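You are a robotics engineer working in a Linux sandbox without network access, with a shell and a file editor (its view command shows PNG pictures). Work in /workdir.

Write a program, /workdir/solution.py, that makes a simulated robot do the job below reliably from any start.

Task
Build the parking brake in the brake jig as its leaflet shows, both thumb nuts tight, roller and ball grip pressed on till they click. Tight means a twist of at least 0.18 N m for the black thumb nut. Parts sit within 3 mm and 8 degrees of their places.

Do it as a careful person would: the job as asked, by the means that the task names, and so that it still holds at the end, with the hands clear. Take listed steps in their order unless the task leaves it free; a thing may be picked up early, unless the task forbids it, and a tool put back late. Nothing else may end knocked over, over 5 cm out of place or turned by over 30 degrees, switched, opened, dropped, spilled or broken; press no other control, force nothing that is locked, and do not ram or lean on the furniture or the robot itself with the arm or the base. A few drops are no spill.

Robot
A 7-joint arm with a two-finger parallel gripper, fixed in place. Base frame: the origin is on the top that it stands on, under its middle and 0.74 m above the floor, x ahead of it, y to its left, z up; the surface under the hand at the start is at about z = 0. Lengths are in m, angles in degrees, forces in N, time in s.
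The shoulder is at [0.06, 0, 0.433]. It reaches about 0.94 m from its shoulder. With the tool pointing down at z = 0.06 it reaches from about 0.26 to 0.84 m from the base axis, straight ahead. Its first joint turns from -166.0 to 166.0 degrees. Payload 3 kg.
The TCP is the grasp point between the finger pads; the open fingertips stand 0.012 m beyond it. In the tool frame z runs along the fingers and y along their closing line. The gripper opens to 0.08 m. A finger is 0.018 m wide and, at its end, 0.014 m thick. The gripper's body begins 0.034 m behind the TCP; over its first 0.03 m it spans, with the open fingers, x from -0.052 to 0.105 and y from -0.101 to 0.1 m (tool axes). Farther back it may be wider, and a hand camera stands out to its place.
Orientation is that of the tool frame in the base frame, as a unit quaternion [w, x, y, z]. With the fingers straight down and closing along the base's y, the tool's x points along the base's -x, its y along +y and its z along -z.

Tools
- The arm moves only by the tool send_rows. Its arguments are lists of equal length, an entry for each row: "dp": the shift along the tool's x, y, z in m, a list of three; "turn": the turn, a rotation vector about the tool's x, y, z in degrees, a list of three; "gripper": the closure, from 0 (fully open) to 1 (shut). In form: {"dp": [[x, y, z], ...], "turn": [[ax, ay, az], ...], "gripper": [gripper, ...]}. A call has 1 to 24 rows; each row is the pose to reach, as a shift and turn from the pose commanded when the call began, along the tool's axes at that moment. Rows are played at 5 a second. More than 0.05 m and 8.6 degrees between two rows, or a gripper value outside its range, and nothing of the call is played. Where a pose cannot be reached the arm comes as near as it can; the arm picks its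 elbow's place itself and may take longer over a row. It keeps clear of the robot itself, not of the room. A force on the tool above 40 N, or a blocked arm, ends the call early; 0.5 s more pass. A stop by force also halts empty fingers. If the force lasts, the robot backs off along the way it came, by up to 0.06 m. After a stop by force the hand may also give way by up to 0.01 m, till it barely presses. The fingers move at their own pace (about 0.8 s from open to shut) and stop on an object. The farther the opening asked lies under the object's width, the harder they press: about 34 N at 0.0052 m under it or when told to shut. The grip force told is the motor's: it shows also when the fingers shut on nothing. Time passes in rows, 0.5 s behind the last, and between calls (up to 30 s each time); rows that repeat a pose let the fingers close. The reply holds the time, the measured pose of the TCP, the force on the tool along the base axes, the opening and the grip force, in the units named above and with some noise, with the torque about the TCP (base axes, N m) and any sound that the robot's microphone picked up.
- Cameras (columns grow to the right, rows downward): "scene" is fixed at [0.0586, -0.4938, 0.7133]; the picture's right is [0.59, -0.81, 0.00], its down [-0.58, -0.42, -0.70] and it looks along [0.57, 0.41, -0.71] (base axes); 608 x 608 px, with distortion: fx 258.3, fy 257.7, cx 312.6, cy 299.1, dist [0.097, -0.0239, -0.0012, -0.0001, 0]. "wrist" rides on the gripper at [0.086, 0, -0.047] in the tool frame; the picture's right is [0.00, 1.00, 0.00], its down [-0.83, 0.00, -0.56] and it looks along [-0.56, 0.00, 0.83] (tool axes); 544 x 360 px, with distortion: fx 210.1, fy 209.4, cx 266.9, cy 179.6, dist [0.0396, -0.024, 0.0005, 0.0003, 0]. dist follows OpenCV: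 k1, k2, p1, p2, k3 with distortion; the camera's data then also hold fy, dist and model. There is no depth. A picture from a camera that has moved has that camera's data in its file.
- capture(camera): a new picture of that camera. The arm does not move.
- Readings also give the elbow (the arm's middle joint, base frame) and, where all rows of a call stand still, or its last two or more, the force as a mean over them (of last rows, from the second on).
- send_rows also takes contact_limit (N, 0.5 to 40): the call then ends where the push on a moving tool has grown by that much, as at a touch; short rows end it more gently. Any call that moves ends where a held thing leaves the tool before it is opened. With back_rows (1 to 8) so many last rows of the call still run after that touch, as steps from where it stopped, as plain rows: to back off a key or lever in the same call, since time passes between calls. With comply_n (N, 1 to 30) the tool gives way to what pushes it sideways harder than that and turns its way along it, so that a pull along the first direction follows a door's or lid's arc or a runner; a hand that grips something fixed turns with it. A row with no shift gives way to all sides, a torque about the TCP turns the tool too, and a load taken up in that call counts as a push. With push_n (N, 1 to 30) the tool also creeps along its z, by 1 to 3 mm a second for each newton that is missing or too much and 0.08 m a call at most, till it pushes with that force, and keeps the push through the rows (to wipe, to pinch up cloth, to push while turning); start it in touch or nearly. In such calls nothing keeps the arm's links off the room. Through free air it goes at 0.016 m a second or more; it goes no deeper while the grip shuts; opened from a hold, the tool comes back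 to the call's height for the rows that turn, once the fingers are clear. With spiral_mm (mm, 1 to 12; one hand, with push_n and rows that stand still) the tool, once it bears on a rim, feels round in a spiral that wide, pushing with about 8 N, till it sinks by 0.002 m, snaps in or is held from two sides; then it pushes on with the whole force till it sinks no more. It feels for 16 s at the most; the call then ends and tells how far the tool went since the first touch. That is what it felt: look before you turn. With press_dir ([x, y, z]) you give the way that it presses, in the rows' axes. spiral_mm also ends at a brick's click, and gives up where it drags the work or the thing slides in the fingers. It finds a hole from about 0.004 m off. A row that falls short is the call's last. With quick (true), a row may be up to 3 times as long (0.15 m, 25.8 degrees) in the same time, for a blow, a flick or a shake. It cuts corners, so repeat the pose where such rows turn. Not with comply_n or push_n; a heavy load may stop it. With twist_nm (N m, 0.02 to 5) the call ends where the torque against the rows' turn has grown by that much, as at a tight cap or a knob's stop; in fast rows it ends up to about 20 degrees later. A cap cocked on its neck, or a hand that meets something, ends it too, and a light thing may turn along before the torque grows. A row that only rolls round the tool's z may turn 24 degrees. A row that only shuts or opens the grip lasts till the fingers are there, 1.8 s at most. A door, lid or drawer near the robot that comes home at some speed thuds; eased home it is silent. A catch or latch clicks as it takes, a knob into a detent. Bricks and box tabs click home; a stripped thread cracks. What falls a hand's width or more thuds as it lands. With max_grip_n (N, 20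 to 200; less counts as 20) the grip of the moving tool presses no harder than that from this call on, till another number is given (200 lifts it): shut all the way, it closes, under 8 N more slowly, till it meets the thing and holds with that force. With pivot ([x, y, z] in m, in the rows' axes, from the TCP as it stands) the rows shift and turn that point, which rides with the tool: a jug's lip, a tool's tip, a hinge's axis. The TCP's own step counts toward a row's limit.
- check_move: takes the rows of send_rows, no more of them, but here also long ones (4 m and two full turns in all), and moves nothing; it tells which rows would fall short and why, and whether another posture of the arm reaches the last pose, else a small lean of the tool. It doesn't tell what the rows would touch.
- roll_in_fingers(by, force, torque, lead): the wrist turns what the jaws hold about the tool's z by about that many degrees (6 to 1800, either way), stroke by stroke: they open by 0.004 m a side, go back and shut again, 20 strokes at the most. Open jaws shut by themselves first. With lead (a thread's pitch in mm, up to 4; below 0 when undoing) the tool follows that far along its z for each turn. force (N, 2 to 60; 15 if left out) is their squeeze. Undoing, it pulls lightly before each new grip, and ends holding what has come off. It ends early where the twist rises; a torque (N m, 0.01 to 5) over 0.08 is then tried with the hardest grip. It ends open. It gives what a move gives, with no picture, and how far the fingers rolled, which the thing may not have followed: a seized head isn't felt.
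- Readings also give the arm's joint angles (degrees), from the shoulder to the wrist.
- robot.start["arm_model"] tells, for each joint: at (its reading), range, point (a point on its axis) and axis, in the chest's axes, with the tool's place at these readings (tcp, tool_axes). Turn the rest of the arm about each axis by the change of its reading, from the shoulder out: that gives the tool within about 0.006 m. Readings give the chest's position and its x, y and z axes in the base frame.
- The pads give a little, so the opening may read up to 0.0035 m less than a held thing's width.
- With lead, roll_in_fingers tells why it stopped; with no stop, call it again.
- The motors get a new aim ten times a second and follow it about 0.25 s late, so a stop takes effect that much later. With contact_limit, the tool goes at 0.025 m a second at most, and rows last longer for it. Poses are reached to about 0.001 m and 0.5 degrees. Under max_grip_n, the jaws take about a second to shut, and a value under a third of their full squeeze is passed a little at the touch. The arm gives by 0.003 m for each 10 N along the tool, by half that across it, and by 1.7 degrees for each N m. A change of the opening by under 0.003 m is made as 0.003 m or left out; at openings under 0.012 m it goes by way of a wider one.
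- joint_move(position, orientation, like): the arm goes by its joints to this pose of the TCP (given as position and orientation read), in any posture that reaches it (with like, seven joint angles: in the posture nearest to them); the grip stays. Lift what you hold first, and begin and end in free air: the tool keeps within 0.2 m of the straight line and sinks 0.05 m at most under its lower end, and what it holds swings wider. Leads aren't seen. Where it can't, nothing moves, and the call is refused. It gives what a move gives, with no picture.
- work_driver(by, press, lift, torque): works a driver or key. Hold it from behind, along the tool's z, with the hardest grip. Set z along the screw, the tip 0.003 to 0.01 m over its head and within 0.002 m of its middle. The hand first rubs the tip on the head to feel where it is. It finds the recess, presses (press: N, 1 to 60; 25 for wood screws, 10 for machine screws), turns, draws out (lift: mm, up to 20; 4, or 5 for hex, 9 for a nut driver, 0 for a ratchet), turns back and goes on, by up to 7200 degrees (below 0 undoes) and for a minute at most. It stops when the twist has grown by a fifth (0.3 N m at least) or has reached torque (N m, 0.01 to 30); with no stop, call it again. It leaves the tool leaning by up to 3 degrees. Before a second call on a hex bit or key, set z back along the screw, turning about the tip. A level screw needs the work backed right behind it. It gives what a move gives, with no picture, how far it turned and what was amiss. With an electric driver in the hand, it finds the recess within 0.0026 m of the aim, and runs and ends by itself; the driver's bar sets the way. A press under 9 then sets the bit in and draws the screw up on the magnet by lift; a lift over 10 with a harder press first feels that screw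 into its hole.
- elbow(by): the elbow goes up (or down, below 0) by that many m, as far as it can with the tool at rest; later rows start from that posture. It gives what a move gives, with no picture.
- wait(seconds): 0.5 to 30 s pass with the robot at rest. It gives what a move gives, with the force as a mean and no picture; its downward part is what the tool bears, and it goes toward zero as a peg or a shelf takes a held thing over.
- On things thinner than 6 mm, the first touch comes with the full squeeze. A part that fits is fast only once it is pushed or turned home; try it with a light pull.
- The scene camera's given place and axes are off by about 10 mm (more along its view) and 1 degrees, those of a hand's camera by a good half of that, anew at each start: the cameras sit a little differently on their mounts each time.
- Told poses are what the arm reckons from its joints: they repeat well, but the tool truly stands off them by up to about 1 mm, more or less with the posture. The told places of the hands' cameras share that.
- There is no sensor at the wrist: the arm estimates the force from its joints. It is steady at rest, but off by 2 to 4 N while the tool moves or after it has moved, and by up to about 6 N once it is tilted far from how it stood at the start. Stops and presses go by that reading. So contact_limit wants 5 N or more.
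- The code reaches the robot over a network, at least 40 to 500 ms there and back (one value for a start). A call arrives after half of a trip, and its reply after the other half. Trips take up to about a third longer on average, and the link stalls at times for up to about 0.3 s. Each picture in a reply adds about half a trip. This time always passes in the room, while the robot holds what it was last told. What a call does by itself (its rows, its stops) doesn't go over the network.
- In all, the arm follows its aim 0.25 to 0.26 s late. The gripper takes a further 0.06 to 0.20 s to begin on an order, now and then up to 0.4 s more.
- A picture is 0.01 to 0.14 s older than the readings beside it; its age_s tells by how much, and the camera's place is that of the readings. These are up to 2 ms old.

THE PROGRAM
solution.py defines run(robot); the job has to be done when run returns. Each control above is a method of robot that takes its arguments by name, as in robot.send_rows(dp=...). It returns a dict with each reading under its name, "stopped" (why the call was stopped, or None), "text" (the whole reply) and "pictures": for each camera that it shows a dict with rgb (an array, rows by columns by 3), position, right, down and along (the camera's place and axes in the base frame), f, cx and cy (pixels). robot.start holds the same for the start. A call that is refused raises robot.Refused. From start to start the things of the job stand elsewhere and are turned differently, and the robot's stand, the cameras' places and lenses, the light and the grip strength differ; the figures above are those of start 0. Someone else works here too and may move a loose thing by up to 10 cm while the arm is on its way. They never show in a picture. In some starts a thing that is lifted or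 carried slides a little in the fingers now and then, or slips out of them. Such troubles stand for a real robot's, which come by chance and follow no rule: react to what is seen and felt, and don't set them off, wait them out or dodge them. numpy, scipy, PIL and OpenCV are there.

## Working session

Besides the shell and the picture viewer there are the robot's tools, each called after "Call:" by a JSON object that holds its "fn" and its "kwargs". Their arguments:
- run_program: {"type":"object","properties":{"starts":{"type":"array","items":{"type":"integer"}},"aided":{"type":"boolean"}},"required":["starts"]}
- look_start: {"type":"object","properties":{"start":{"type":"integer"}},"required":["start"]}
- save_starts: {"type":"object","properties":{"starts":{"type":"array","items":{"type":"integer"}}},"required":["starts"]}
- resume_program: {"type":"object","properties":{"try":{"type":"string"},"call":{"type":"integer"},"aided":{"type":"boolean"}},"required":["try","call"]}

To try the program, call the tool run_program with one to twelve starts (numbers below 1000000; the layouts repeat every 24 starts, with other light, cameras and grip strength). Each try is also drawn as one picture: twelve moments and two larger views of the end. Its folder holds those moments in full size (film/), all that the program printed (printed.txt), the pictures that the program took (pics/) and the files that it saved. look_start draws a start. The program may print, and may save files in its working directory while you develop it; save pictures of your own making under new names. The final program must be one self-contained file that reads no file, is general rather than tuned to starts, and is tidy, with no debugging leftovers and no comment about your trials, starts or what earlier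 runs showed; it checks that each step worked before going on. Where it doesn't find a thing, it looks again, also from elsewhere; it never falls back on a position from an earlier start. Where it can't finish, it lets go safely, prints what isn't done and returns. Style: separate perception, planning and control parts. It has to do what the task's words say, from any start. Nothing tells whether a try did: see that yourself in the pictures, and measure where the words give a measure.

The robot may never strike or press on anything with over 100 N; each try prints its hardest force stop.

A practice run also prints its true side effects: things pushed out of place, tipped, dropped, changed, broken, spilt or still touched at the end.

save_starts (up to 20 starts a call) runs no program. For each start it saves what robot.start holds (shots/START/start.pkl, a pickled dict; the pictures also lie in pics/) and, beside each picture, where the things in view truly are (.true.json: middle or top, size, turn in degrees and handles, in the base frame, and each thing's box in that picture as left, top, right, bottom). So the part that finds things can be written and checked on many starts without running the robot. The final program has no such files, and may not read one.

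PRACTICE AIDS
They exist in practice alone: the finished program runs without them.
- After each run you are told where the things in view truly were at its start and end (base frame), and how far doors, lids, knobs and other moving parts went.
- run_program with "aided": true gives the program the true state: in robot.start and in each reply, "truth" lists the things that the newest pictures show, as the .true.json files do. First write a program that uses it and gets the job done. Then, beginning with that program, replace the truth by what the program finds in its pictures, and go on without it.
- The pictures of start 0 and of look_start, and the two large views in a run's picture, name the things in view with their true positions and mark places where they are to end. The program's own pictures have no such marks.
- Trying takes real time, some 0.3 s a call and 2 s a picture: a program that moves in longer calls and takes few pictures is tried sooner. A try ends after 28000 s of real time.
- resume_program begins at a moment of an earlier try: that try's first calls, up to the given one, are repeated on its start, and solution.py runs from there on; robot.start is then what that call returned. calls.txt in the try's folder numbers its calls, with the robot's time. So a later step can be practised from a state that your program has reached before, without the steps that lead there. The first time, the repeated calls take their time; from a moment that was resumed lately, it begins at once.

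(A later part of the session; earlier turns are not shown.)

View /workdir/dev/v/sc1.png

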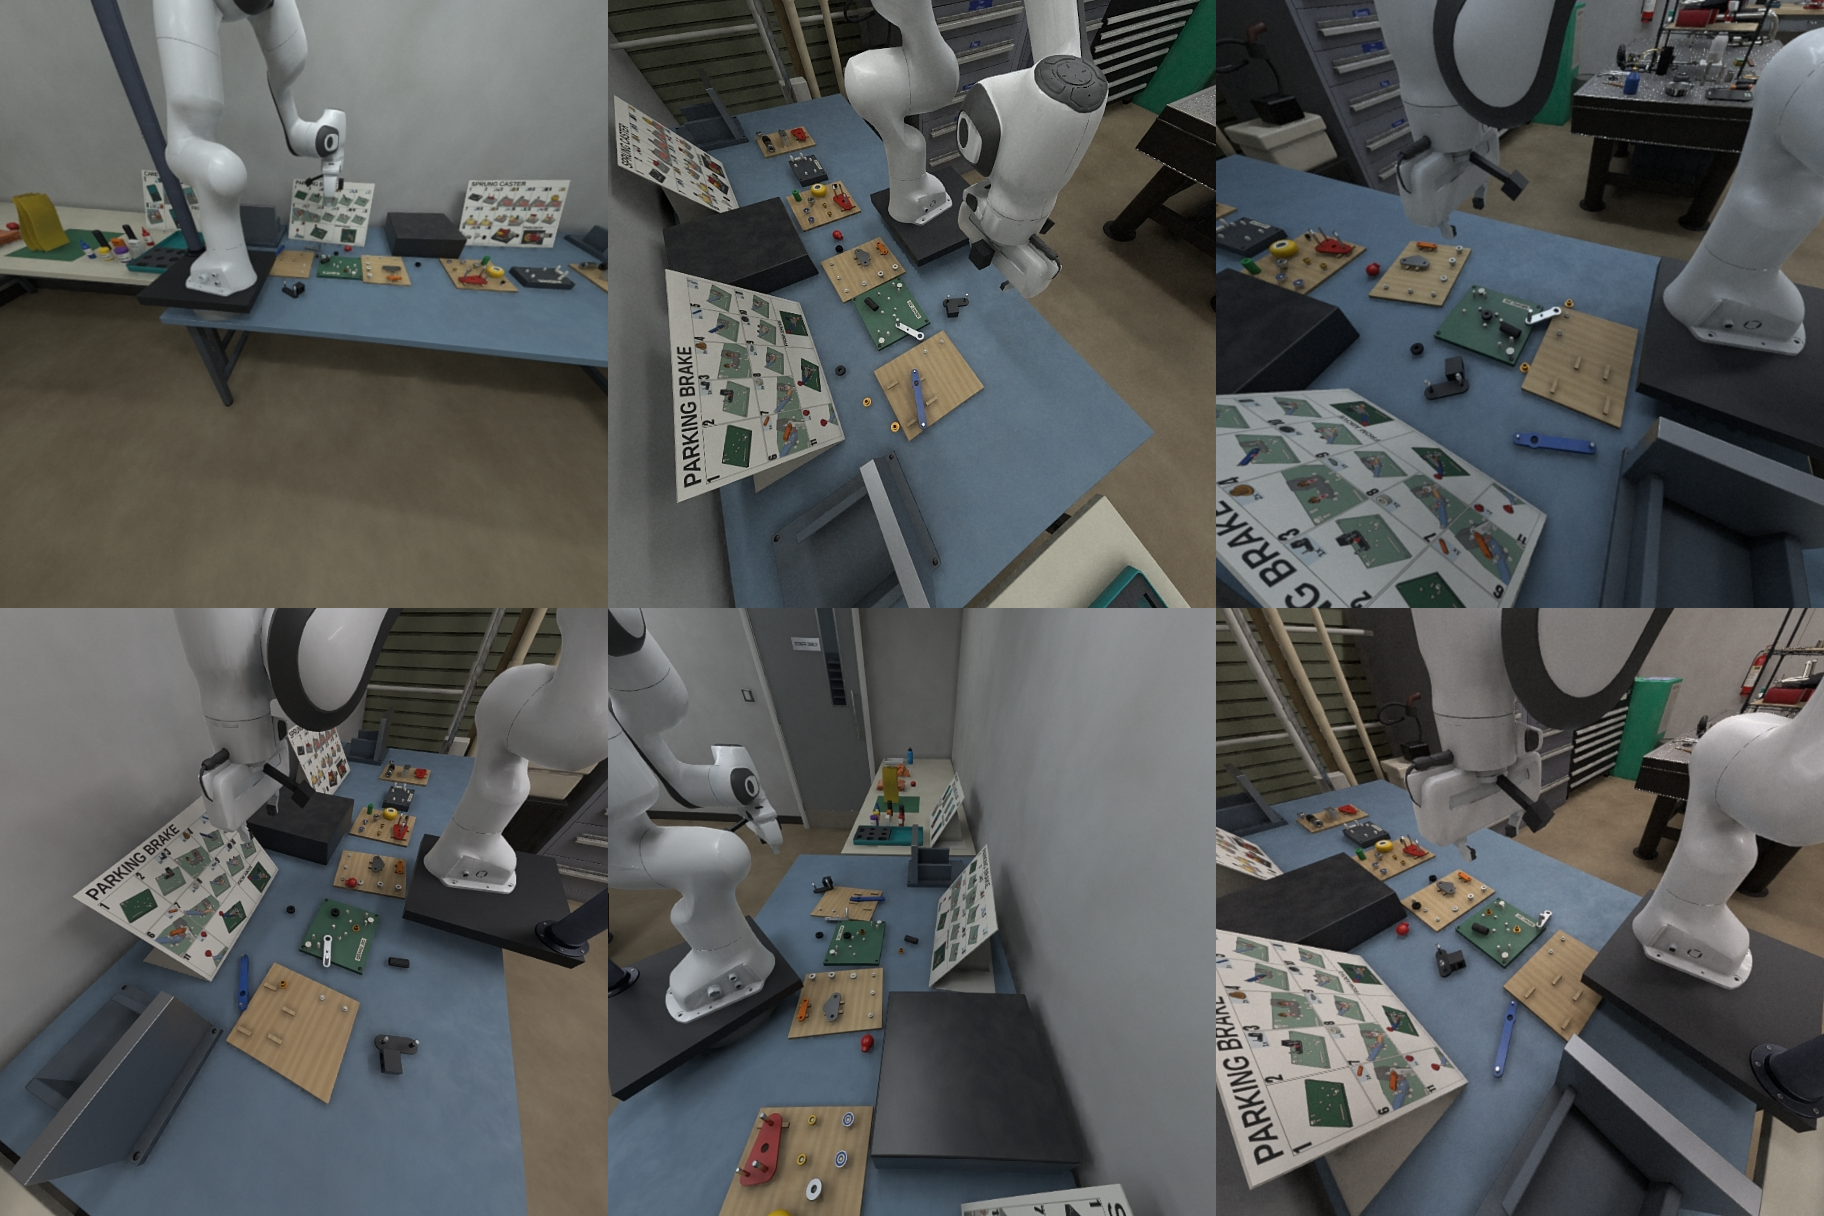

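```bash
cd /workdir; python3 - <<'E'
import json,pickle,math
from collections import defaultdict
D=defaultdict(list)
for i in range(24):
    t=json.load(open(f'shots/{i}/pics/000_scene.true.json'))['things']
    t2=json.load(open(f'shots/{i}/pics/000_wrist.true.json'))['things']
    for x in t:
        D[x['name']].append(f"{i}:t{x['tilt']}/z{int(x['centre'][2]*1000)}/r{int(100*math.hypot(*x['centre'][:2]))}")
for k,v in D.items(): print(k,len(v),' '.join(v))
E
mkdir -p dev; cat > dev/lib0.py <<'E'
import numpy as np, cv2, json, pickle
from scipy.spatial.transform import Rotation as Rot

def quat_R(q):
    return Rot.from_quat([q[1],q[2],q[3],q[0]]).as_matrix()
def R_quat(R):
    x,y,z,w=Rot.from_matrix(R).as_quat(); return [float(w),float(x),float(y),float(z)]
def Rz(a): return Rot.from_euler('z',a,degrees=True).as_matrix()
DOWN=np.array([[-1.,0,0],[0,1,0],[0,0,-1]])
CAM_P=np.array([0.086,0,-0.047])
CAM_R=np.array([[0,1,0],[-0.827,0,-0.562],[-0.562,0,0.827]]).T
class Arm:
    def __init__(s,robot):
        s.r=robot; s.last=robot.start
        s.p=np.array(s.last['position']); s.R=quat_R(s.last['orientation']); s.g=0.0
    def sync(s):
        s.p=np.array(s.last['position']); s.R=quat_R(s.last['orientation'])
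    def move(s,p,R=None,g=None,step=0.045,astep=8,hold=0,**kw):
        R=s.R if R is None else R; g=s.g if g is None else g
        p=np.array(p,float)
        rv=Rot.from_matrix(s.R.T@R).as_rotvec(degrees=True)
        n=max(1,int(np.ceil(max(np.linalg.norm(p-s.p)/step,np.linalg.norm(rv)/astep))))
        P=[(s.p+(p-s.p)*k/n,s.R@Rot.from_rotvec(rv*k/n,degrees=True).as_matrix()) for k in range(1,n+1)]
        P+= [P[-1]]*hold
        while P:
            c,P=P[:24],P[24:]
            s.last=s.r.send_rows(dp=[(s.R.T@(a-s.p)).tolist() for a,b in c],turn=[Rot.from_matrix(s.R.T@b).as_rotvec(degrees=True).tolist() for a,b in c],gripper=[g]*len(c),**kw)
            s.p,s.R=c[-1]; s.g=g
            if s.last['stopped']:
                print('STOP',s.last['text']); s.sync(); break
        return s.last
    def jmove(s,p,R,**kw):
        s.last=s.r.joint_move(position=list(map(float,p)),orientation=R_quat(R),**kw); s.p=np.array(p,float); s.R=R
        return s.last
def cam_pose(pos,along,down):
    a=np.array(along,float);a/=np.linalg.norm(a); d=np.array(down,float); d-=a*(d@a); d/=np.linalg.norm(d)
    Rc=np.c_[np.cross(d,a),d,a]
    R=Rc@CAM_R.T; R=Rot.from_matrix(R).as_matrix()
    return np.array(pos)-R@CAM_P,R
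E
cat > dev/e1.py <<'E'
def run(robot):
    A=Arm(robot)
    print([ (t['name']) for t in robot.start['truth']] if isinstance(robot.start['truth'],list) else robot.start['truth'])
    print(dir(robot))
    c=np.array([0.61,-0.208,0.133]); yaw=np.radians(-137)
    ex=np.array([np.cos(yaw),np.sin(yaw),0]); ey=np.array([-np.sin(yaw),np.cos(yaw),0]); ez=np.array([0,0,1.])
    t=np.radians(32)
    up=ey*np.sin(t)+ez*np.cos(t); n=-ey*np.cos(t)+ez*np.sin(t)
    A.move([0.42,-0.05,0.35])
    p,R=cam_pose(c+n*0.26,-n,up)
    r=A.move(p,R); print(r['text']); print(r.keys(), r['pictures'].keys())
    r=robot.capture(camera='wrist'); print(r['text']); print(r.keys()); print(r['truth'])
    r=robot.capture(camera='scene'); print(r['truth'])
E
cat dev/lib0.py dev/e1.py > solution.py
```

```text
studded brake mount 24 0:t0/z35/r51 1:t0/z35/r67 2:t8/z30/r30 3:t0/z35/r35 4:t9/z32/r70 5:t16/z33/r39 6:t0/z25/r25 7:t0/z25/r38 8:t0/z25/r56 9:t0/z25/r51 10:t10/z31/r54 11:t0/z25/r56 12:t0/z25/r50 13:t0/z35/r27 14:t0/z25/r42 15:t0/z35/r55 16:t0/z25/r51 17:t0/z25/r52 18:t0/z25/r44 19:t0/z25/r47 20:t0/z25/r26 21:t0/z25/r36 22:t0/z35/r33 23:t14/z32/r31
flanged bronze bush 48 0:t0/z7/r42 0:t0/z21/r40 1:t0/z17/r51 1:t0/z17/r57 2:t0/z21/r54 2:t0/z21/r59 3:t0/z21/r52 3:t0/z21/r48 4:t0/z17/r64 4:t0/z7/r50 5:t0/z21/r23 5:t0/z17/r31 6:t0/z7/r48 6:t0/z21/r50 7:t0/z7/r70 7:t0/z7/r66 8:t0/z7/r41 8:t0/z7/r31 9:t0/z17/r60 9:t0/z21/r35 10:t0/z21/r39 10:t0/z7/r47 11:t0/z21/r51 11:t0/z21/r41 12:t0/z7/r44 12:t0/z7/r54 13:t0/z7/r21 13:t0/z21/r52 14:t0/z7/r65 14:t0/z7/r32 15:t0/z21/r45 15:t42/z11/r63 16:t0/z21/r35 16:t0/z17/r44 17:t44/z11/r65 17:t0/z7/r39 18:t0/z7/r40 18:t0/z21/r43 19:t0/z7/r29 19:t0/z7/r34 20:t0/z17/r54 20:t0/z7/r49 21:t0/z21/r55 21:t0/z7/r59 22:t0/z21/r51 22:t0/z21/r52 23:t0/z17/r31 23:t45/z12/r49
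white nylon collar 46 0:t0/z24/r22 0:t0/z24/r27 1:t0/z24/r24 1:t0/z24/r29 2:t0/z24/r56 2:t0/z24/r60 3:t0/z24/r66 3:t0/z24/r67 4:t0/z24/r24 4:t0/z24/r29 6:t0/z24/r58 6:t0/z24/r60 7:t0/z24/r24 7:t0/z24/r29 8:t0/z24/r67 8:t0/z24/r65 9:t0/z24/r18 9:t0/z24/r23 10:t0/z24/r20 10:t0/z24/r25 11:t0/z24/r58 11:t0/z24/r59 12:t0/z24/r59 12:t0/z24/r61 13:t0/z24/r66 13:t0/z24/r64 14:t0/z24/r56 14:t0/z24/r58 15:t0/z24/r19 15:t0/z24/r24 16:t0/z24/r18 16:t0/z24/r24 17:t0/z24/r22 17:t0/z24/r27 18:t0/z24/r65 18:t0/z24/r67 19:t0/z24/r62 19:t0/z24/r65 20:t0/z24/r21 20:t0/z24/r27 21:t0/z24/r60 21:t1/z24/r64 22:t0/z24/r64 22:t0/z24/r64 23:t0/z24/r64 23:t0/z24/r63
long blue brake lever 24 0:t7/z18/r62 1:t5/z18/r55 2:t0/z26/r41 3:t8/z22/r46 4:t0/z12/r45 5:t0/z12/r41 6:t17/z26/r37 7:t0/z30/r63 8:t0/z12/r41 9:t7/z17/r68 10:t0/z22/r53 11:t0/z12/r43 12:t14/z21/r31 13:t5/z18/r54 14:t0/z12/r53 15:t0/z12/r64 16:t0/z22/r39 17:t13/z21/r70 18:t9/z22/r58 19:t37/z16/r47 20:t0/z22/r59 21:t8/z26/r48 22:t0/z12/r51 23:t0/z12/r57
silver shoe arm 24 0:t0/z33/r51 1:t9/z40/r65 2:t17/z40/r42 3:t90/z10/r35 4:t11/z31/r53 5:t0/z37/r27 6:t0/z23/r53 7:t0/z37/r46 8:t5/z36/r36 9:t0/z37/r46 10:t38/z27/r39 11:t14/z33/r35 12:t0/z37/r49 13:t0/z23/r42 14:t0/z23/r28 15:t0/z23/r67 16:t6/z37/r52 17:t13/z32/r49 18:t0/z23/r56 19:t5/z37/r39 20:t0/z37/r35 21:t0/z33/r38 22:t0/z23/r38 23:t12/z30/r38
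orange toggle link 24 0:t0/z22/r20 1:t0/z22/r20 2:t0/z22/r63 3:t0/z22/r76 4:t0/z22/r20 5:t0/z22/r38 6:t0/z22/r67 7:t0/z22/r20 8:t0/z22/r76 9:t0/z22/r18 10:t0/z22/r19 11:t0/z22/r68 12:t0/z22/r68 13:t0/z22/r75 14:t0/z22/r65 15:t0/z22/r16 16:t0/z22/r20 17:t0/z22/r21 18:t0/z22/r75 19:t0/z22/r70 20:t0/z22/r20 21:t0/z22/r66 22:t0/z22/r74 23:t0/z22/r74
grey brake cover 24 0:t0/z21/r27 1:t0/z21/r27 2:t0/z21/r68 3:t0/z21/r77 4:t0/z21/r27 5:t0/z21/r43 6:t0/z21/r70 7:t0/z21/r27 8:t0/z21/r75 9:t0/z21/r25 10:t0/z21/r26 11:t0/z21/r69 12:t0/z21/r71 13:t0/z21/r73 14:t0/z21/r68 15:t0/z21/r23 16:t0/z21/r26 17:t0/z21/r28 18:t0/z21/r76 19:t0/z21/r74 20:t0/z21/r27 21:t0/z21/r71 22:t0/z21/r74 23:t0/z21/r73
black thumb nut 48 0:t0/z22/r36 0:t0/z8/r31 1:t0/z8/r30 1:t0/z18/r38 2:t0/z22/r48 2:t0/z8/r79 3:t0/z8/r58 3:t0/z18/r84 4:t0/z8/r24 4:t0/z22/r39 5:t0/z8/r60 5:t0/z8/r55 6:t0/z8/r84 6:t0/z8/r57 7:t90/z13/r32 7:t0/z8/r61 8:t0/z22/r49 8:t0/z8/r63 9:t0/z8/r52 9:t0/z22/r39 10:t0/z8/r29 10:t0/z22/r34 11:t0/z8/r78 11:t0/z18/r73 12:t0/z8/r79 12:t0/z8/r53 13:t0/z22/r44 13:t0/z8/r68 14:t0/z8/r69 14:t0/z22/r51 15:t0/z8/r42 15:t0/z22/r45 16:t0/z18/r31 16:t0/z18/r38 17:t0/z22/r34 17:t0/z22/r40 18:t0/z18/r73 18:t0/z22/r48 19:t0/z8/r53 19:t0/z22/r47 20:t0/z8/r42 20:t0/z8/r33 21:t0/z8/r61 21:t0/z8/r66 22:t0/z22/r45 22:t0/z8/r60 23:t0/z18/r77 23:t0/z8/r59
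red ball grip 24 0:t82/z15/r45 1:t82/z15/r28 2:t90/z25/r71 3:t82/z29/r55 4:t82/z25/r38 5:t82/z25/r42 6:t82/z15/r64 7:t82/z15/r32 8:t123/z17/r84 9:t82/z25/r32 10:t82/z15/r39 11:t123/z17/r71 12:t82/z15/r75 13:t123/z31/r51 14:t82/z15/r74 15:t82/z29/r31 16:t82/z29/r35 17:t82/z25/r34 18:t82/z15/r68 19:t82/z15/r79 20:t82/z15/r47 21:t103/z26/r66 22:t104/z16/r61 23:t82/z29/r51
fluted shoe roller 24 0:t89/z25/r32 1:t89/z25/r38 2:t89/z21/r65 3:t90/z21/r71 4:t89/z11/r47 5:t89/z11/r43 6:t89/z25/r46 7:t89/z25/r40 8:t89/z25/r43 9:t89/z11/r33 10:t89/z11/r52 11:t89/z25/r50 12:t89/z11/r42 13:t89/z11/r61 14:t89/z11/r82 15:t90/z25/r41 16:t89/z11/r40 17:t89/z11/r31 18:t89/z21/r79 19:t90/z11/r64 20:t90/z11/r48 21:t89/z11/r55 22:t89/z11/r67 23:t89/z25/r44
first brake kitting board 21 0:t0/z12/r55 2:t0/z12/r37 3:t0/z12/r32 4:t0/z12/r63 5:t0/z12/r35 6:t0/z12/r35 7:t0/z12/r59 8:t0/z12/r28 9:t0/z12/r61 10:t0/z12/r48 11:t0/z12/r27 13:t0/z12/r35 14:t0/z12/r30 15:t0/z12/r58 16:t0/z12/r45 17:t0/z12/r56 19:t0/z12/r34 20:t0/z12/r58 21:t0/z12/r36 22:t0/z12/r32 23:t0/z12/r35
brake leaflet 15 1:t0/z133/r64 2:t0/z133/r70 4:t0/z133/r67 5:t0/z133/r65 6:t0/z133/r72 8:t0/z133/r66 9:t0/z133/r72 11:t0/z133/r71 14:t0/z133/r73 15:t0/z133/r70 16:t0/z133/r63 17:t0/z133/r71 19:t0/z133/r72 22:t0/z133/r77 23:t0/z133/r79
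second brake kitting board 9 1:t0/z12/r30 3:t0/z12/r75 4:t0/z12/r29 6:t0/z12/r68 8:t0/z12/r72 13:t0/z12/r69 15:t0/z12/r25 19:t0/z12/r73 22:t0/z12/r71
```

Call:
{"fn": "run_program", "kwargs": {"starts": [1], "aided": true}}

```text
start 1: the program ran to its end; ended at 3 s after 4 calls; force stops 0; side effects: none; picture: runs/004_start1/film.png
truly, at the start (base frame, m): studded brake mount middle [0.568, 0.365, 0.035], turned 30.0 degrees; flanged bronze bush middle [0.469, 0.202, 0.017], turned -137.0 degrees; white nylon collar middle [0.243, -0.051, 0.024], turned -135.0 degrees; flanged bronze bush middle [0.466, 0.334, 0.017], turned 12.0 degrees; white nylon collar middle [0.282, -0.09, 0.024], turned -135.0 degrees; long blue brake lever middle [0.546, 0.112, 0.018], turned -51.0 degrees; silver shoe arm middle [0.612, 0.229, 0.04], turned 50.0 degrees; orange toggle link middle [0.171, -0.12, 0.022], turned -135.0 degrees; grey brake cover middle [0.221, -0.17, 0.021], turned -135.0 degrees; black thumb nut middle [0.171, -0.255, 0.008], turned 150.0 degrees; black thumb nut middle [0.333, -0.196, 0.018], turned -122.0 degrees; red ball grip middle [0.112, -0.266, 0.015], turned 12.0 degrees; fluted shoe roller middle [0.384, -0.011, 0.025], turned -76.0 degrees; brake leaflet middle [0.61, -0.208, 0.133], turned -137.0 degrees; second brake kitting board middle [0.256, -0.163, 0.012], turned -135.0 degrees
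truly, at the end (base frame, m): studded brake mount middle [0.568, 0.365, 0.035], turned 30.0 degrees; flanged bronze bush middle [0.469, 0.202, 0.017], turned -137.0 degrees; white nylon collar middle [0.243, -0.051, 0.024], turned -135.0 degrees; flanged bronze bush middle [0.466, 0.334, 0.017], turned 12.0 degrees; white nylon collar middle [0.282, -0.09, 0.024], turned -135.0 degrees; long blue brake lever middle [0.546, 0.112, 0.018], turned -51.0 degrees; silver shoe arm middle [0.612, 0.229, 0.04], turned 50.0 degrees; orange toggle link middle [0.171, -0.12, 0.022], turned -135.0 degrees; grey brake cover middle [0.221, -0.17, 0.021], turned -135.0 degrees; black thumb nut middle [0.171, -0.255, 0.008], turned 150.0 degrees; black thumb nut middle [0.333, -0.196, 0.018], turned -122.0 degrees; red ball grip middle [0.112, -0.266, 0.015], turned 12.0 degrees; fluted shoe roller middle [0.384, -0.011, 0.025], turned -76.0 degrees; brake leaflet middle [0.61, -0.208, 0.133], turned -137.0 degrees; second brake kitting board middle [0.256, -0.163, 0.012], turned -135.0 degrees
133], 'size': [0.42, 0.193, 0.265], 'yaw': -137.0, 'tilt': 0, 'foot_top_z': [0.0, 0.265]}, {'name': 'second brake kitting board', 'centre': [0.256, -0.163, 0.012], 'size': [0.19, 0.23, 0.023], 'yaw': -135.0, 'tilt': 0, 'foot_top_z': [0.0, 0.023]}]
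[{'name': 'studded brake mount', 'centre': [0.568, 0.365, 0.035], 'size': [0.083, 0.064, 0.05], 'yaw': 30.0, 'tilt': 0, 'foot_top_z': [0.01, 0.06]}, {'name': 'flanged bronze bush', 'centre': [0.469, 0.202, 0.017], 'size': [0.019, 0.019, 0.014], 'yaw': -137.0, 'tilt': 0, 'foot_top_z': [0.01, 0.024]}, {'name': 'white nylon collar', 'centre': [0.243, -0.051, 0.024], 'size': [0.017, 0.017, 0.011], 'yaw': -135.0, 'tilt': 0, 'foot_top_z': [0.018, 0.029]}, {'name': 'flanged bronze bush', 'centre': [0.466, 0.334, 0.017], 'size': [0.019, 0.019, 0.014], 'yaw': 12.0, 'tilt': 0, 'foot_top_z': [0.01, 0.024]}, {'name': 'white nylon collar', 'centre': [0.282, -0.09, 0.024], 'size': [0.017, 0.017, 0.011], 'yaw': -135.0, 'tilt': 0, 'foot_top_z': [0.018, 0.029]}, {'name': 'long blue brake lever', 'centre': [0.546, 0.112, 0.018], 'size': [0.141, 0.024, 0.024], 'yaw': -51.0, 'tilt': 5, 'foot_top_z': [0.0, 0.035]}, {'name': 'silver shoe arm', 'centre': [0.612, 0.229, 0.04], 'size': [0.093, 0.024, 0.046], 'yaw': 50.0, 'tilt': 9, 'foot_top_z': [0.009, 0.07]}, {'name': 'orange toggle link', 'centre': [0.171, -0.12, 0.022], 'size': [0.062, 0.016, 0.007], 'yaw': -135.0, 'tilt': 0, 'foot_top_z': [0.018, 0.025]}, {'name': 'grey brake cover', 'centre': [0.221, -0.17, 0.021], 'size': [0.082, 0.042, 0.006], 'yaw': -135.0, 'tilt': 0, 'foot_top_z': [0.018, 0.024]}, {'name': 'black thumb nut', 'centre': [0.171, -0.255, 0.008], 'size': [0.025, 0.025, 0.016], 'yaw': 150.0, 'tilt': 0, 'foot_top_z': [0.0, 0.016]}, {'name': 'black thumb nut', 'centre': [0.333, -0.196, 0.018], 'size': [0.025, 0.025, 0.016], 'yaw': -122.0, 'tilt': 0, 'foot_top_z': [0.01, 0.026]}, {'name': 'red ball grip', 'centre': [0.112, -0.266, 0.015], 'size': [0.032, 0.03, 0.037], 'yaw': 12.0, 'tilt': 82, 'foot_top_z': [-0.008, 0.037]}, {'name':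 'fluted shoe roller', 'centre': [0.384, -0.011, 0.025], 'size': [0.022, 0.022, 0.046], 'yaw': -76.0, 'tilt': 89, 'foot_top_z': [0.014, 0.036]}, {'name': 'brake leaflet', 'centre': [0.61, -0.208, 0.133], 'size': [0.42, 0.193, 0.265], 'yaw': -137.0, 'tilt': 0, 'foot_top_z': [0.0, 0.265]}, {'name': 'second brake kitting board', 'centre': [0.256, -0.163, 0.012], 'size': [0.19, 0.23, 0.023], 'yaw': -135.0, 'tilt': 0, 'foot_top_z': [0.0, 0.023]}]
```

```bash
cd /workdir; ls -R runs/004_start1; cat runs/004_start1/calls.txt | cut -c1-300; cut -c1-700 runs/004_start1/printed.txt
```

```text
runs/004_start1:
calls.txt
film
film.png
pics
printed.txt
solution.py

runs/004_start1/film:
00_0s.png
01_0s.png
02_0s.png
03_3s.png
04_3s.png
05_3s.png
06_3s.png
07_3s.png
08_3s.png
09_3s.png
10_3s.png
11_3s.png

runs/004_start1/pics:
000_scene.json
000_scene.png
000_wrist.json
000_wrist.png
003_wrist.json
003_wrist.png
004_scene.json
004_scene.png
1 1.1 s send_rows
2 3.1 s send_rows
3 3.2 s capture
4 3.3 s capture
['studded brake mount', 'flanged bronze bush', 'white nylon collar', 'flanged bronze bush', 'white nylon collar', 'long blue brake lever', 'silver shoe arm', 'orange toggle link', 'grey brake cover', 'black thumb nut', 'black thumb nut', 'red ball grip', 'fluted shoe roller', 'brake leaflet', 'second brake kitting board']
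['Refused', '__class__', '__delattr__', '__dict__', '__dir__', '__doc__', '__eq__', '__firstlineno__', '__format__', '__ge__', '__getattr__', '__getattribute__', '__getstate__', '__gt__', '__hash__', '__init__', '__init_subclass__', '__le__', '__lt__', '__module__', '__ne__', '__new__', '__reduce__', '__reduce_ex__', '__repr__', '__setattr__', '__sizeof__', '__static_attributes__', '__str__', '__subclasshook__', '__weakref__', '_answer', '_n', 'start']
time: 3.1
position: [0.5259, -0.1186, 0.2631]
orientation: [0.188, 0.393, 0.896, -0.083]
force: [-1.1, 0.6, 1.5]
moment: [-0.05, 0.01, 0.08]
finger_gap: 0.08
gripper_force: 0.0
joint angles: [2.8, 2.9, -20.4, 148.6, -54.0, 13.1, 81.2]
elbow: [0.155, -0.024, 0.7449]
joints allow a turn about the tool's z of: [30.0, -290.0]
chest position: [-0.0001, -0.0001, 0.4331]
chest axes: [[1.0, 0.0, 0.0], [0.0, 1.0, 0.0], [0.0, 0.0, 1.0]]
dict_keys(['stopped', 'text', 'time', 'position', 'orientation', 'force', 'moment', 'finger_gap', 'gripper_force', 'joint angles', 'elbow', "joints allow a turn about the tool's z of", 'chest position', 'chest axes', 'truth', 'pictures']) dict_keys([])
taken
dict_keys(['stopped', 'text', 'taken', 'truth', 'pictures'])
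[{'name': 'studded brake mount', 'centre': [0.568, 0.365, 0.035], 'size': [0.083, 0.064, 0.05], 'yaw': 30.0, 'tilt': 0, 'foot_top_z': [0.01, 0.06]}, {'name': 'flanged bronze bush', 'centre': [0.469, 0.202, 0.017], 'size': [0.019, 0.019, 0.014], 'yaw': -137.0, 'tilt': 0, 'foot_top_z': [0.01, 0.024]}, {'name': 'white nylon collar', 'centre': [0.243, -0.051, 0.024], 'size': [0.017, 0.017, 0.011], 'yaw': -135.0, 'tilt': 0, 'foot_top_z': [0.018, 0.029]}, {'name': 'flanged bronze bush', 'centre': [0.466, 0.334, 0.017], 'size': [0.019, 0.019, 0.014], 'yaw': 12.0, 'tilt': 0, 'foot_top_z': [0.01, 0.024]}, {'name': 'white nylon collar', 'centre': [0.282, -0.09, 0.024], 'size': [0.017, 0.017, 0.011], '
[{'name': 'studded brake mount', 'centre': [0.568, 0.365, 0.035], 'size': [0.083, 0.064, 0.05], 'yaw': 30.0, 'tilt': 0, 'foot_top_z': [0.01, 0.06]}, {'name': 'flanged bronze bush', 'centre': [0.469, 0.202, 0.017], 'size': [0.019, 0.019, 0.014], 'yaw': -137.0, 'tilt': 0, 'foot_top_z': [0.01, 0.024]}, {'name': 'white nylon collar', 'centre': [0.243, -0.051, 0.024], 'size': [0.017, 0.017, 0.011], 'yaw': -135.0, 'tilt': 0, 'foot_top_z': [0.018, 0.029]}, {'name': 'flanged bronze bush', 'centre': [0.466, 0.334, 0.017], 'size': [0.019, 0.019, 0.014], 'yaw': 12.0, 'tilt': 0, 'foot_top_z': [0.01, 0.024]}, {'name': 'white nylon collar', 'centre': [0.282, -0.09, 0.024], 'size': [0.017, 0.017, 0.011], '
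```

View /workdir/runs/004_start1/film.png

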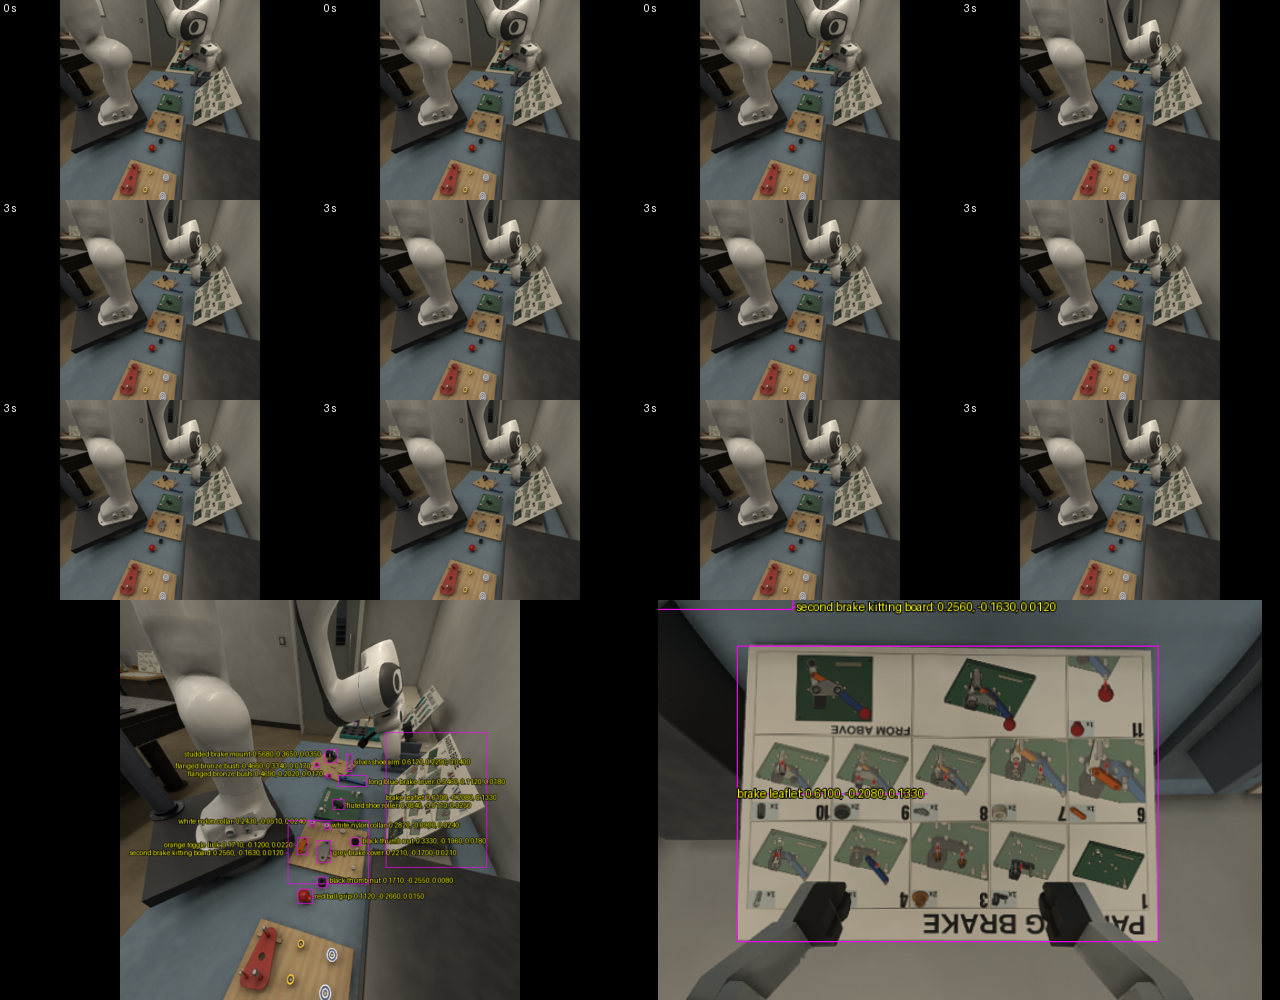

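```bash
cd /workdir; cat > dev/e1.py <<'E'
def run(robot):
    A=Arm(robot)
    c=np.array([0.61,-0.208,0.133]); yaw=np.radians(-137)
    ex=np.array([np.cos(yaw),np.sin(yaw),0]); ey=np.array([-np.sin(yaw),np.cos(yaw),0]); ez=np.array([0,0,1.])
    t=np.radians(30)
    up=ey*np.sin(t)+ez*np.cos(t); n=-ey*np.cos(t)+ez*np.sin(t)
    A.move([0.42,-0.05,0.35])
    for v in (0.065,-0.005,-0.075):
        for u in (-0.15,-0.05,0.05,0.15)[::(1 if v!=-0.005 else -1)]:
            a=Rot.from_rotvec(ex*np.radians(-12)).apply(-n)
            p,R=cam_pose(c+ex*u+up*v-a*0.135,a,up)
            r=A.move(p,R,hold=2); robot.capture(camera='wrist')
E
cat dev/lib0.py dev/e1.py > solution.py
```

```text
(no output)
```

Call:
{"fn": "run_program", "kwargs": {"starts": [1]}}

```text
start 1: the program ran to its end; ended at 22 s after 25 calls; force stops 0; side effects: none; picture: runs/005_start1/film.png
truly, at the start (base frame, m): studded brake mount middle [0.568, 0.365, 0.035], turned 30.0 degrees; flanged bronze bush middle [0.469, 0.202, 0.017], turned -137.0 degrees; white nylon collar middle [0.243, -0.051, 0.024], turned -135.0 degrees; flanged bronze bush middle [0.466, 0.334, 0.017], turned 12.0 degrees; white nylon collar middle [0.282, -0.09, 0.024], turned -135.0 degrees; long blue brake lever middle [0.546, 0.112, 0.018], turned -51.0 degrees; silver shoe arm middle [0.612, 0.229, 0.04], turned 50.0 degrees; orange toggle link middle [0.171, -0.12, 0.022], turned -135.0 degrees; grey brake cover middle [0.221, -0.17, 0.021], turned -135.0 degrees; black thumb nut middle [0.171, -0.255, 0.008], turned 150.0 degrees; black thumb nut middle [0.333, -0.196, 0.018], turned -122.0 degrees; red ball grip middle [0.112, -0.266, 0.015], turned 12.0 degrees; fluted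 shoe roller middle [0.384, -0.011, 0.025], turned -76.0 degrees; brake leaflet middle [0.61, -0.208, 0.133], turned -137.0 degrees; second brake kitting board middle [0.256, -0.163, 0.012], turned -135.0 degrees
truly, at the end (base frame, m): studded brake mount middle [0.568, 0.365, 0.035], turned 30.0 degrees; flanged bronze bush middle [0.469, 0.202, 0.017], turned -137.0 degrees; white nylon collar middle [0.243, -0.051, 0.024], turned -135.0 degrees; flanged bronze bush middle [0.466, 0.334, 0.017], turned 12.0 degrees; white nylon collar middle [0.282, -0.09, 0.024], turned -135.0 degrees; long blue brake lever middle [0.546, 0.112, 0.018], turned -51.0 degrees; silver shoe arm middle [0.612, 0.229, 0.04], turned 50.0 degrees; orange toggle link middle [0.171, -0.12, 0.022], turned -135.0 degrees; grey brake cover middle [0.221, -0.17, 0.021], turned -135.0 degrees; black thumb nut middle [0.171, -0.255, 0.008], turned 150.0 degrees; black thumb nut middle [0.333, -0.196, 0.018], turned -122.0 degrees; red ball grip middle [0.112, -0.266, 0.015], turned 12.0 degrees; fluted shoe roller middle [0.384, -0.011, 0.025], turned -76.0 degrees; brake leaflet middle [0.61, -0.208, 0.133], turned -137.0 degrees; second brake kitting board middle [0.256, -0.163, 0.012], turned -135.0 degrees; blue-sealed bearing middle [0.113, -0.403, 0.022], turned -135.0 degrees
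```

```bash
cd /workdir; ls runs/005_start1/pics | tr '\n' ' '; python3 - <<'E'
import cv2,glob,numpy as np
fs=sorted(glob.glob('runs/005_start1/pics/*_wrist.png'))[1:]
ims=[cv2.imread(f)[::-1,::-1] for f in fs]
ims=[cv2.resize(np.clip(i[60:340,100:444].astype(float)*1.4,0,255).astype(np.uint8),None,fx=2.6,fy=2.6,interpolation=cv2.INTER_CUBIC) for i in ims]
for k in range(3):
    a=ims[k*4:k*4+4]
    if k==1:a=a[::-1]
    cv2.imwrite(f'dev/v/leaf{k}.jpg',np.vstack([np.hstack(a[:2]),np.hstack(a[2:])]))
E
```

```text
000_scene.json 000_scene.png 000_wrist.json 000_wrist.png 003_wrist.json 003_wrist.png 006_wrist.json 006_wrist.png 008_wrist.json 008_wrist.png 010_wrist.json 010_wrist.png 012_wrist.json 012_wrist.png 015_wrist.json 015_wrist.png 017_wrist.json 017_wrist.png 019_wrist.json 019_wrist.png 021_wrist.json 021_wrist.png 024_wrist.json 024_wrist.png 026_wrist.json 026_wrist.png 028_wrist.json 028_wrist.png 
```

View /workdir/dev/v/leaf0.jpg

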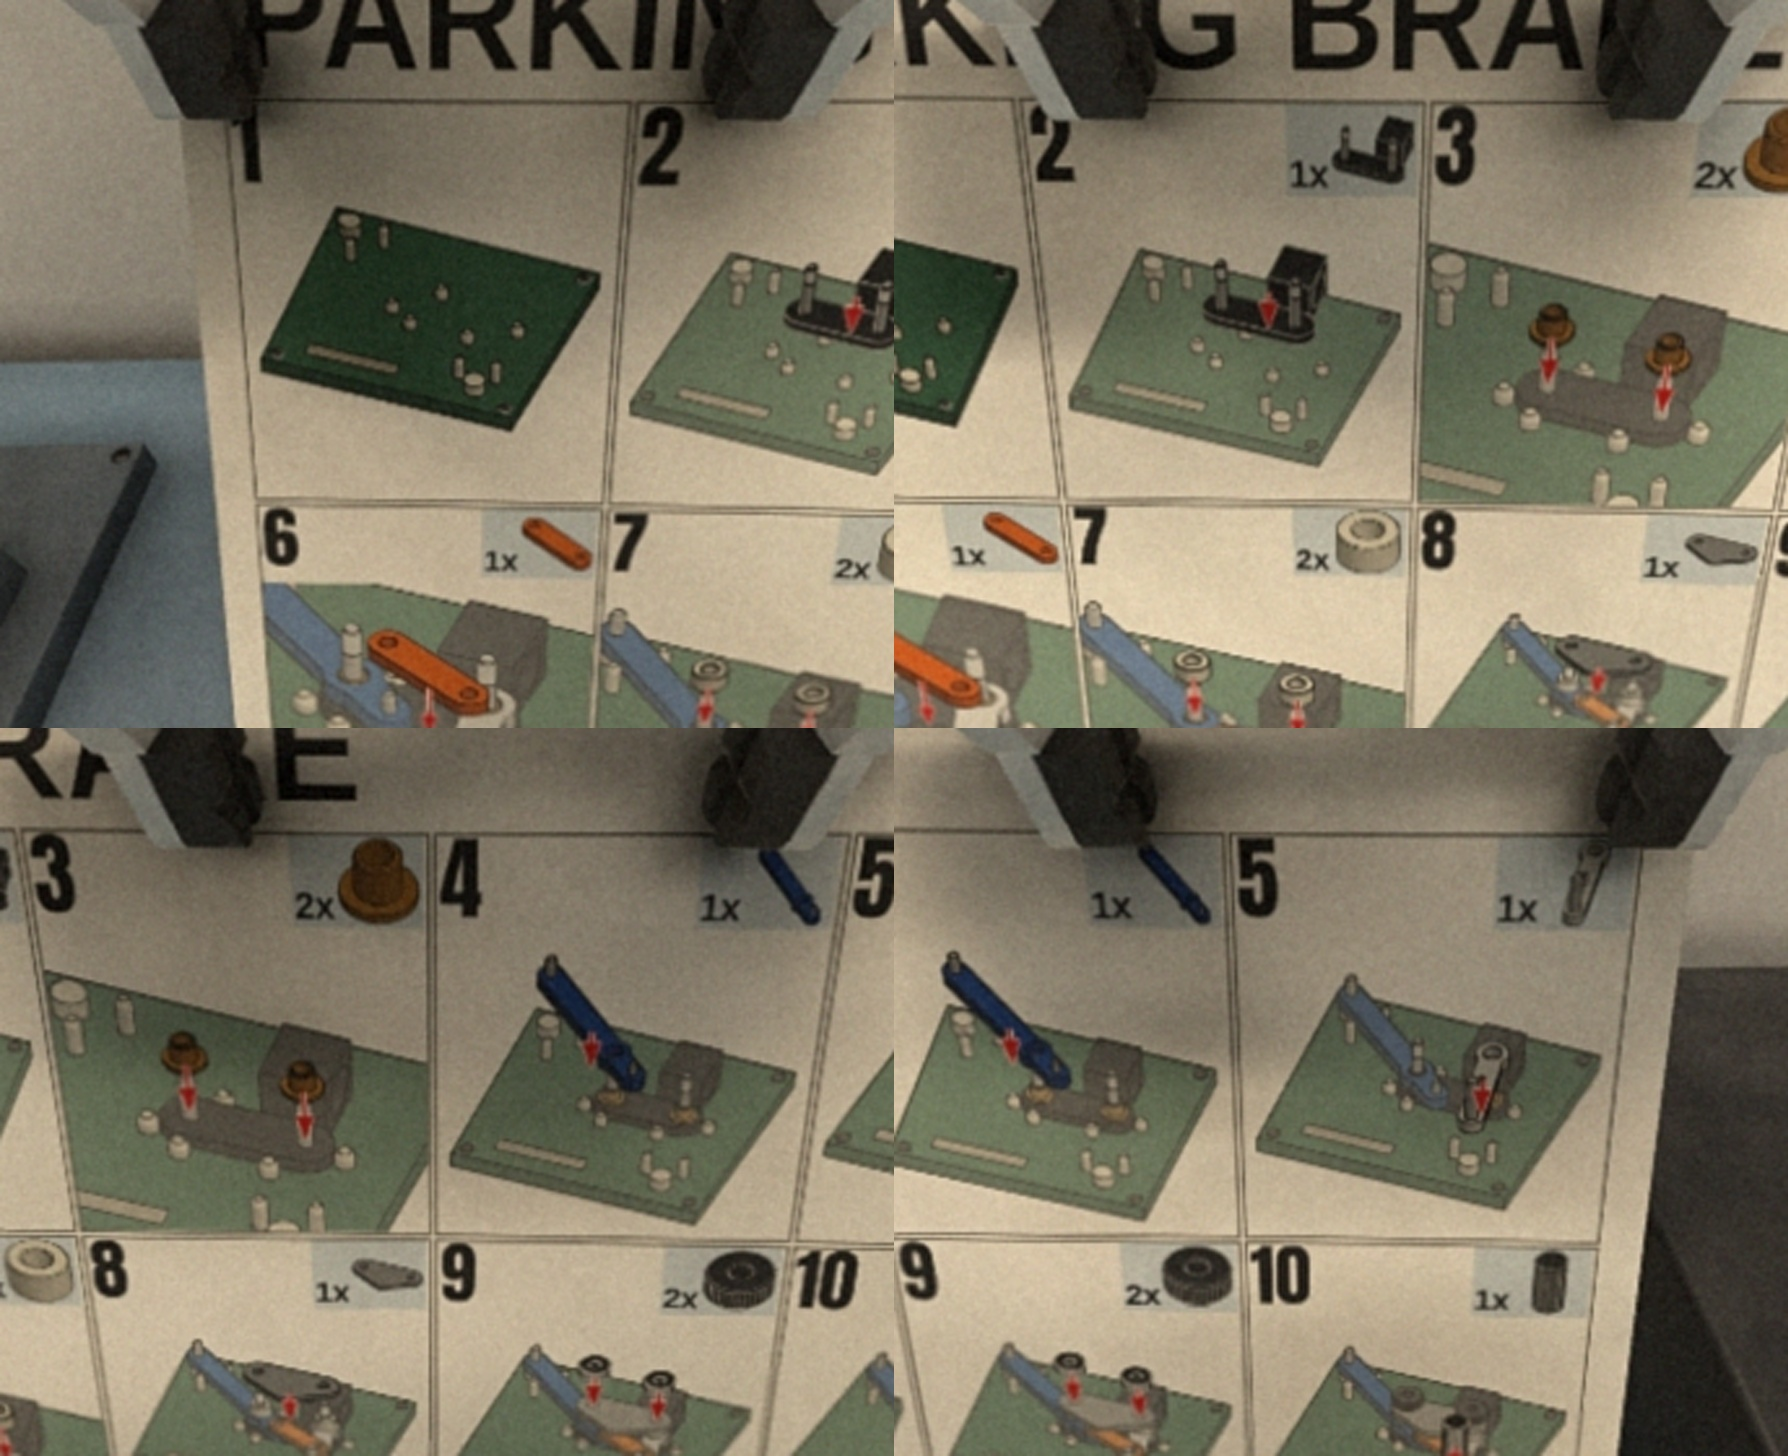

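```bash
cd /workdir; python3 - <<'E'
import cv2,glob,numpy as np
fs=sorted(glob.glob('runs/005_start1/pics/*_wrist.png'))[1:]
ims=[cv2.imread(f)[::-1,::-1] for f in fs]
ims=[cv2.resize(np.clip(i[100:260,110:434].astype(float)*1.3,0,255).astype(np.uint8),None,fx=2.8,fy=2.8,interpolation=cv2.INTER_CUBIC) for i in ims]
a=ims[4:8][::-1]+ims[8:12]
cv2.imwrite(f'dev/v/leaf1.jpg',np.vstack([np.hstack(a[k:k+2]) for k in (0,2,4,6)]))
E
```

```text
(no output)
```

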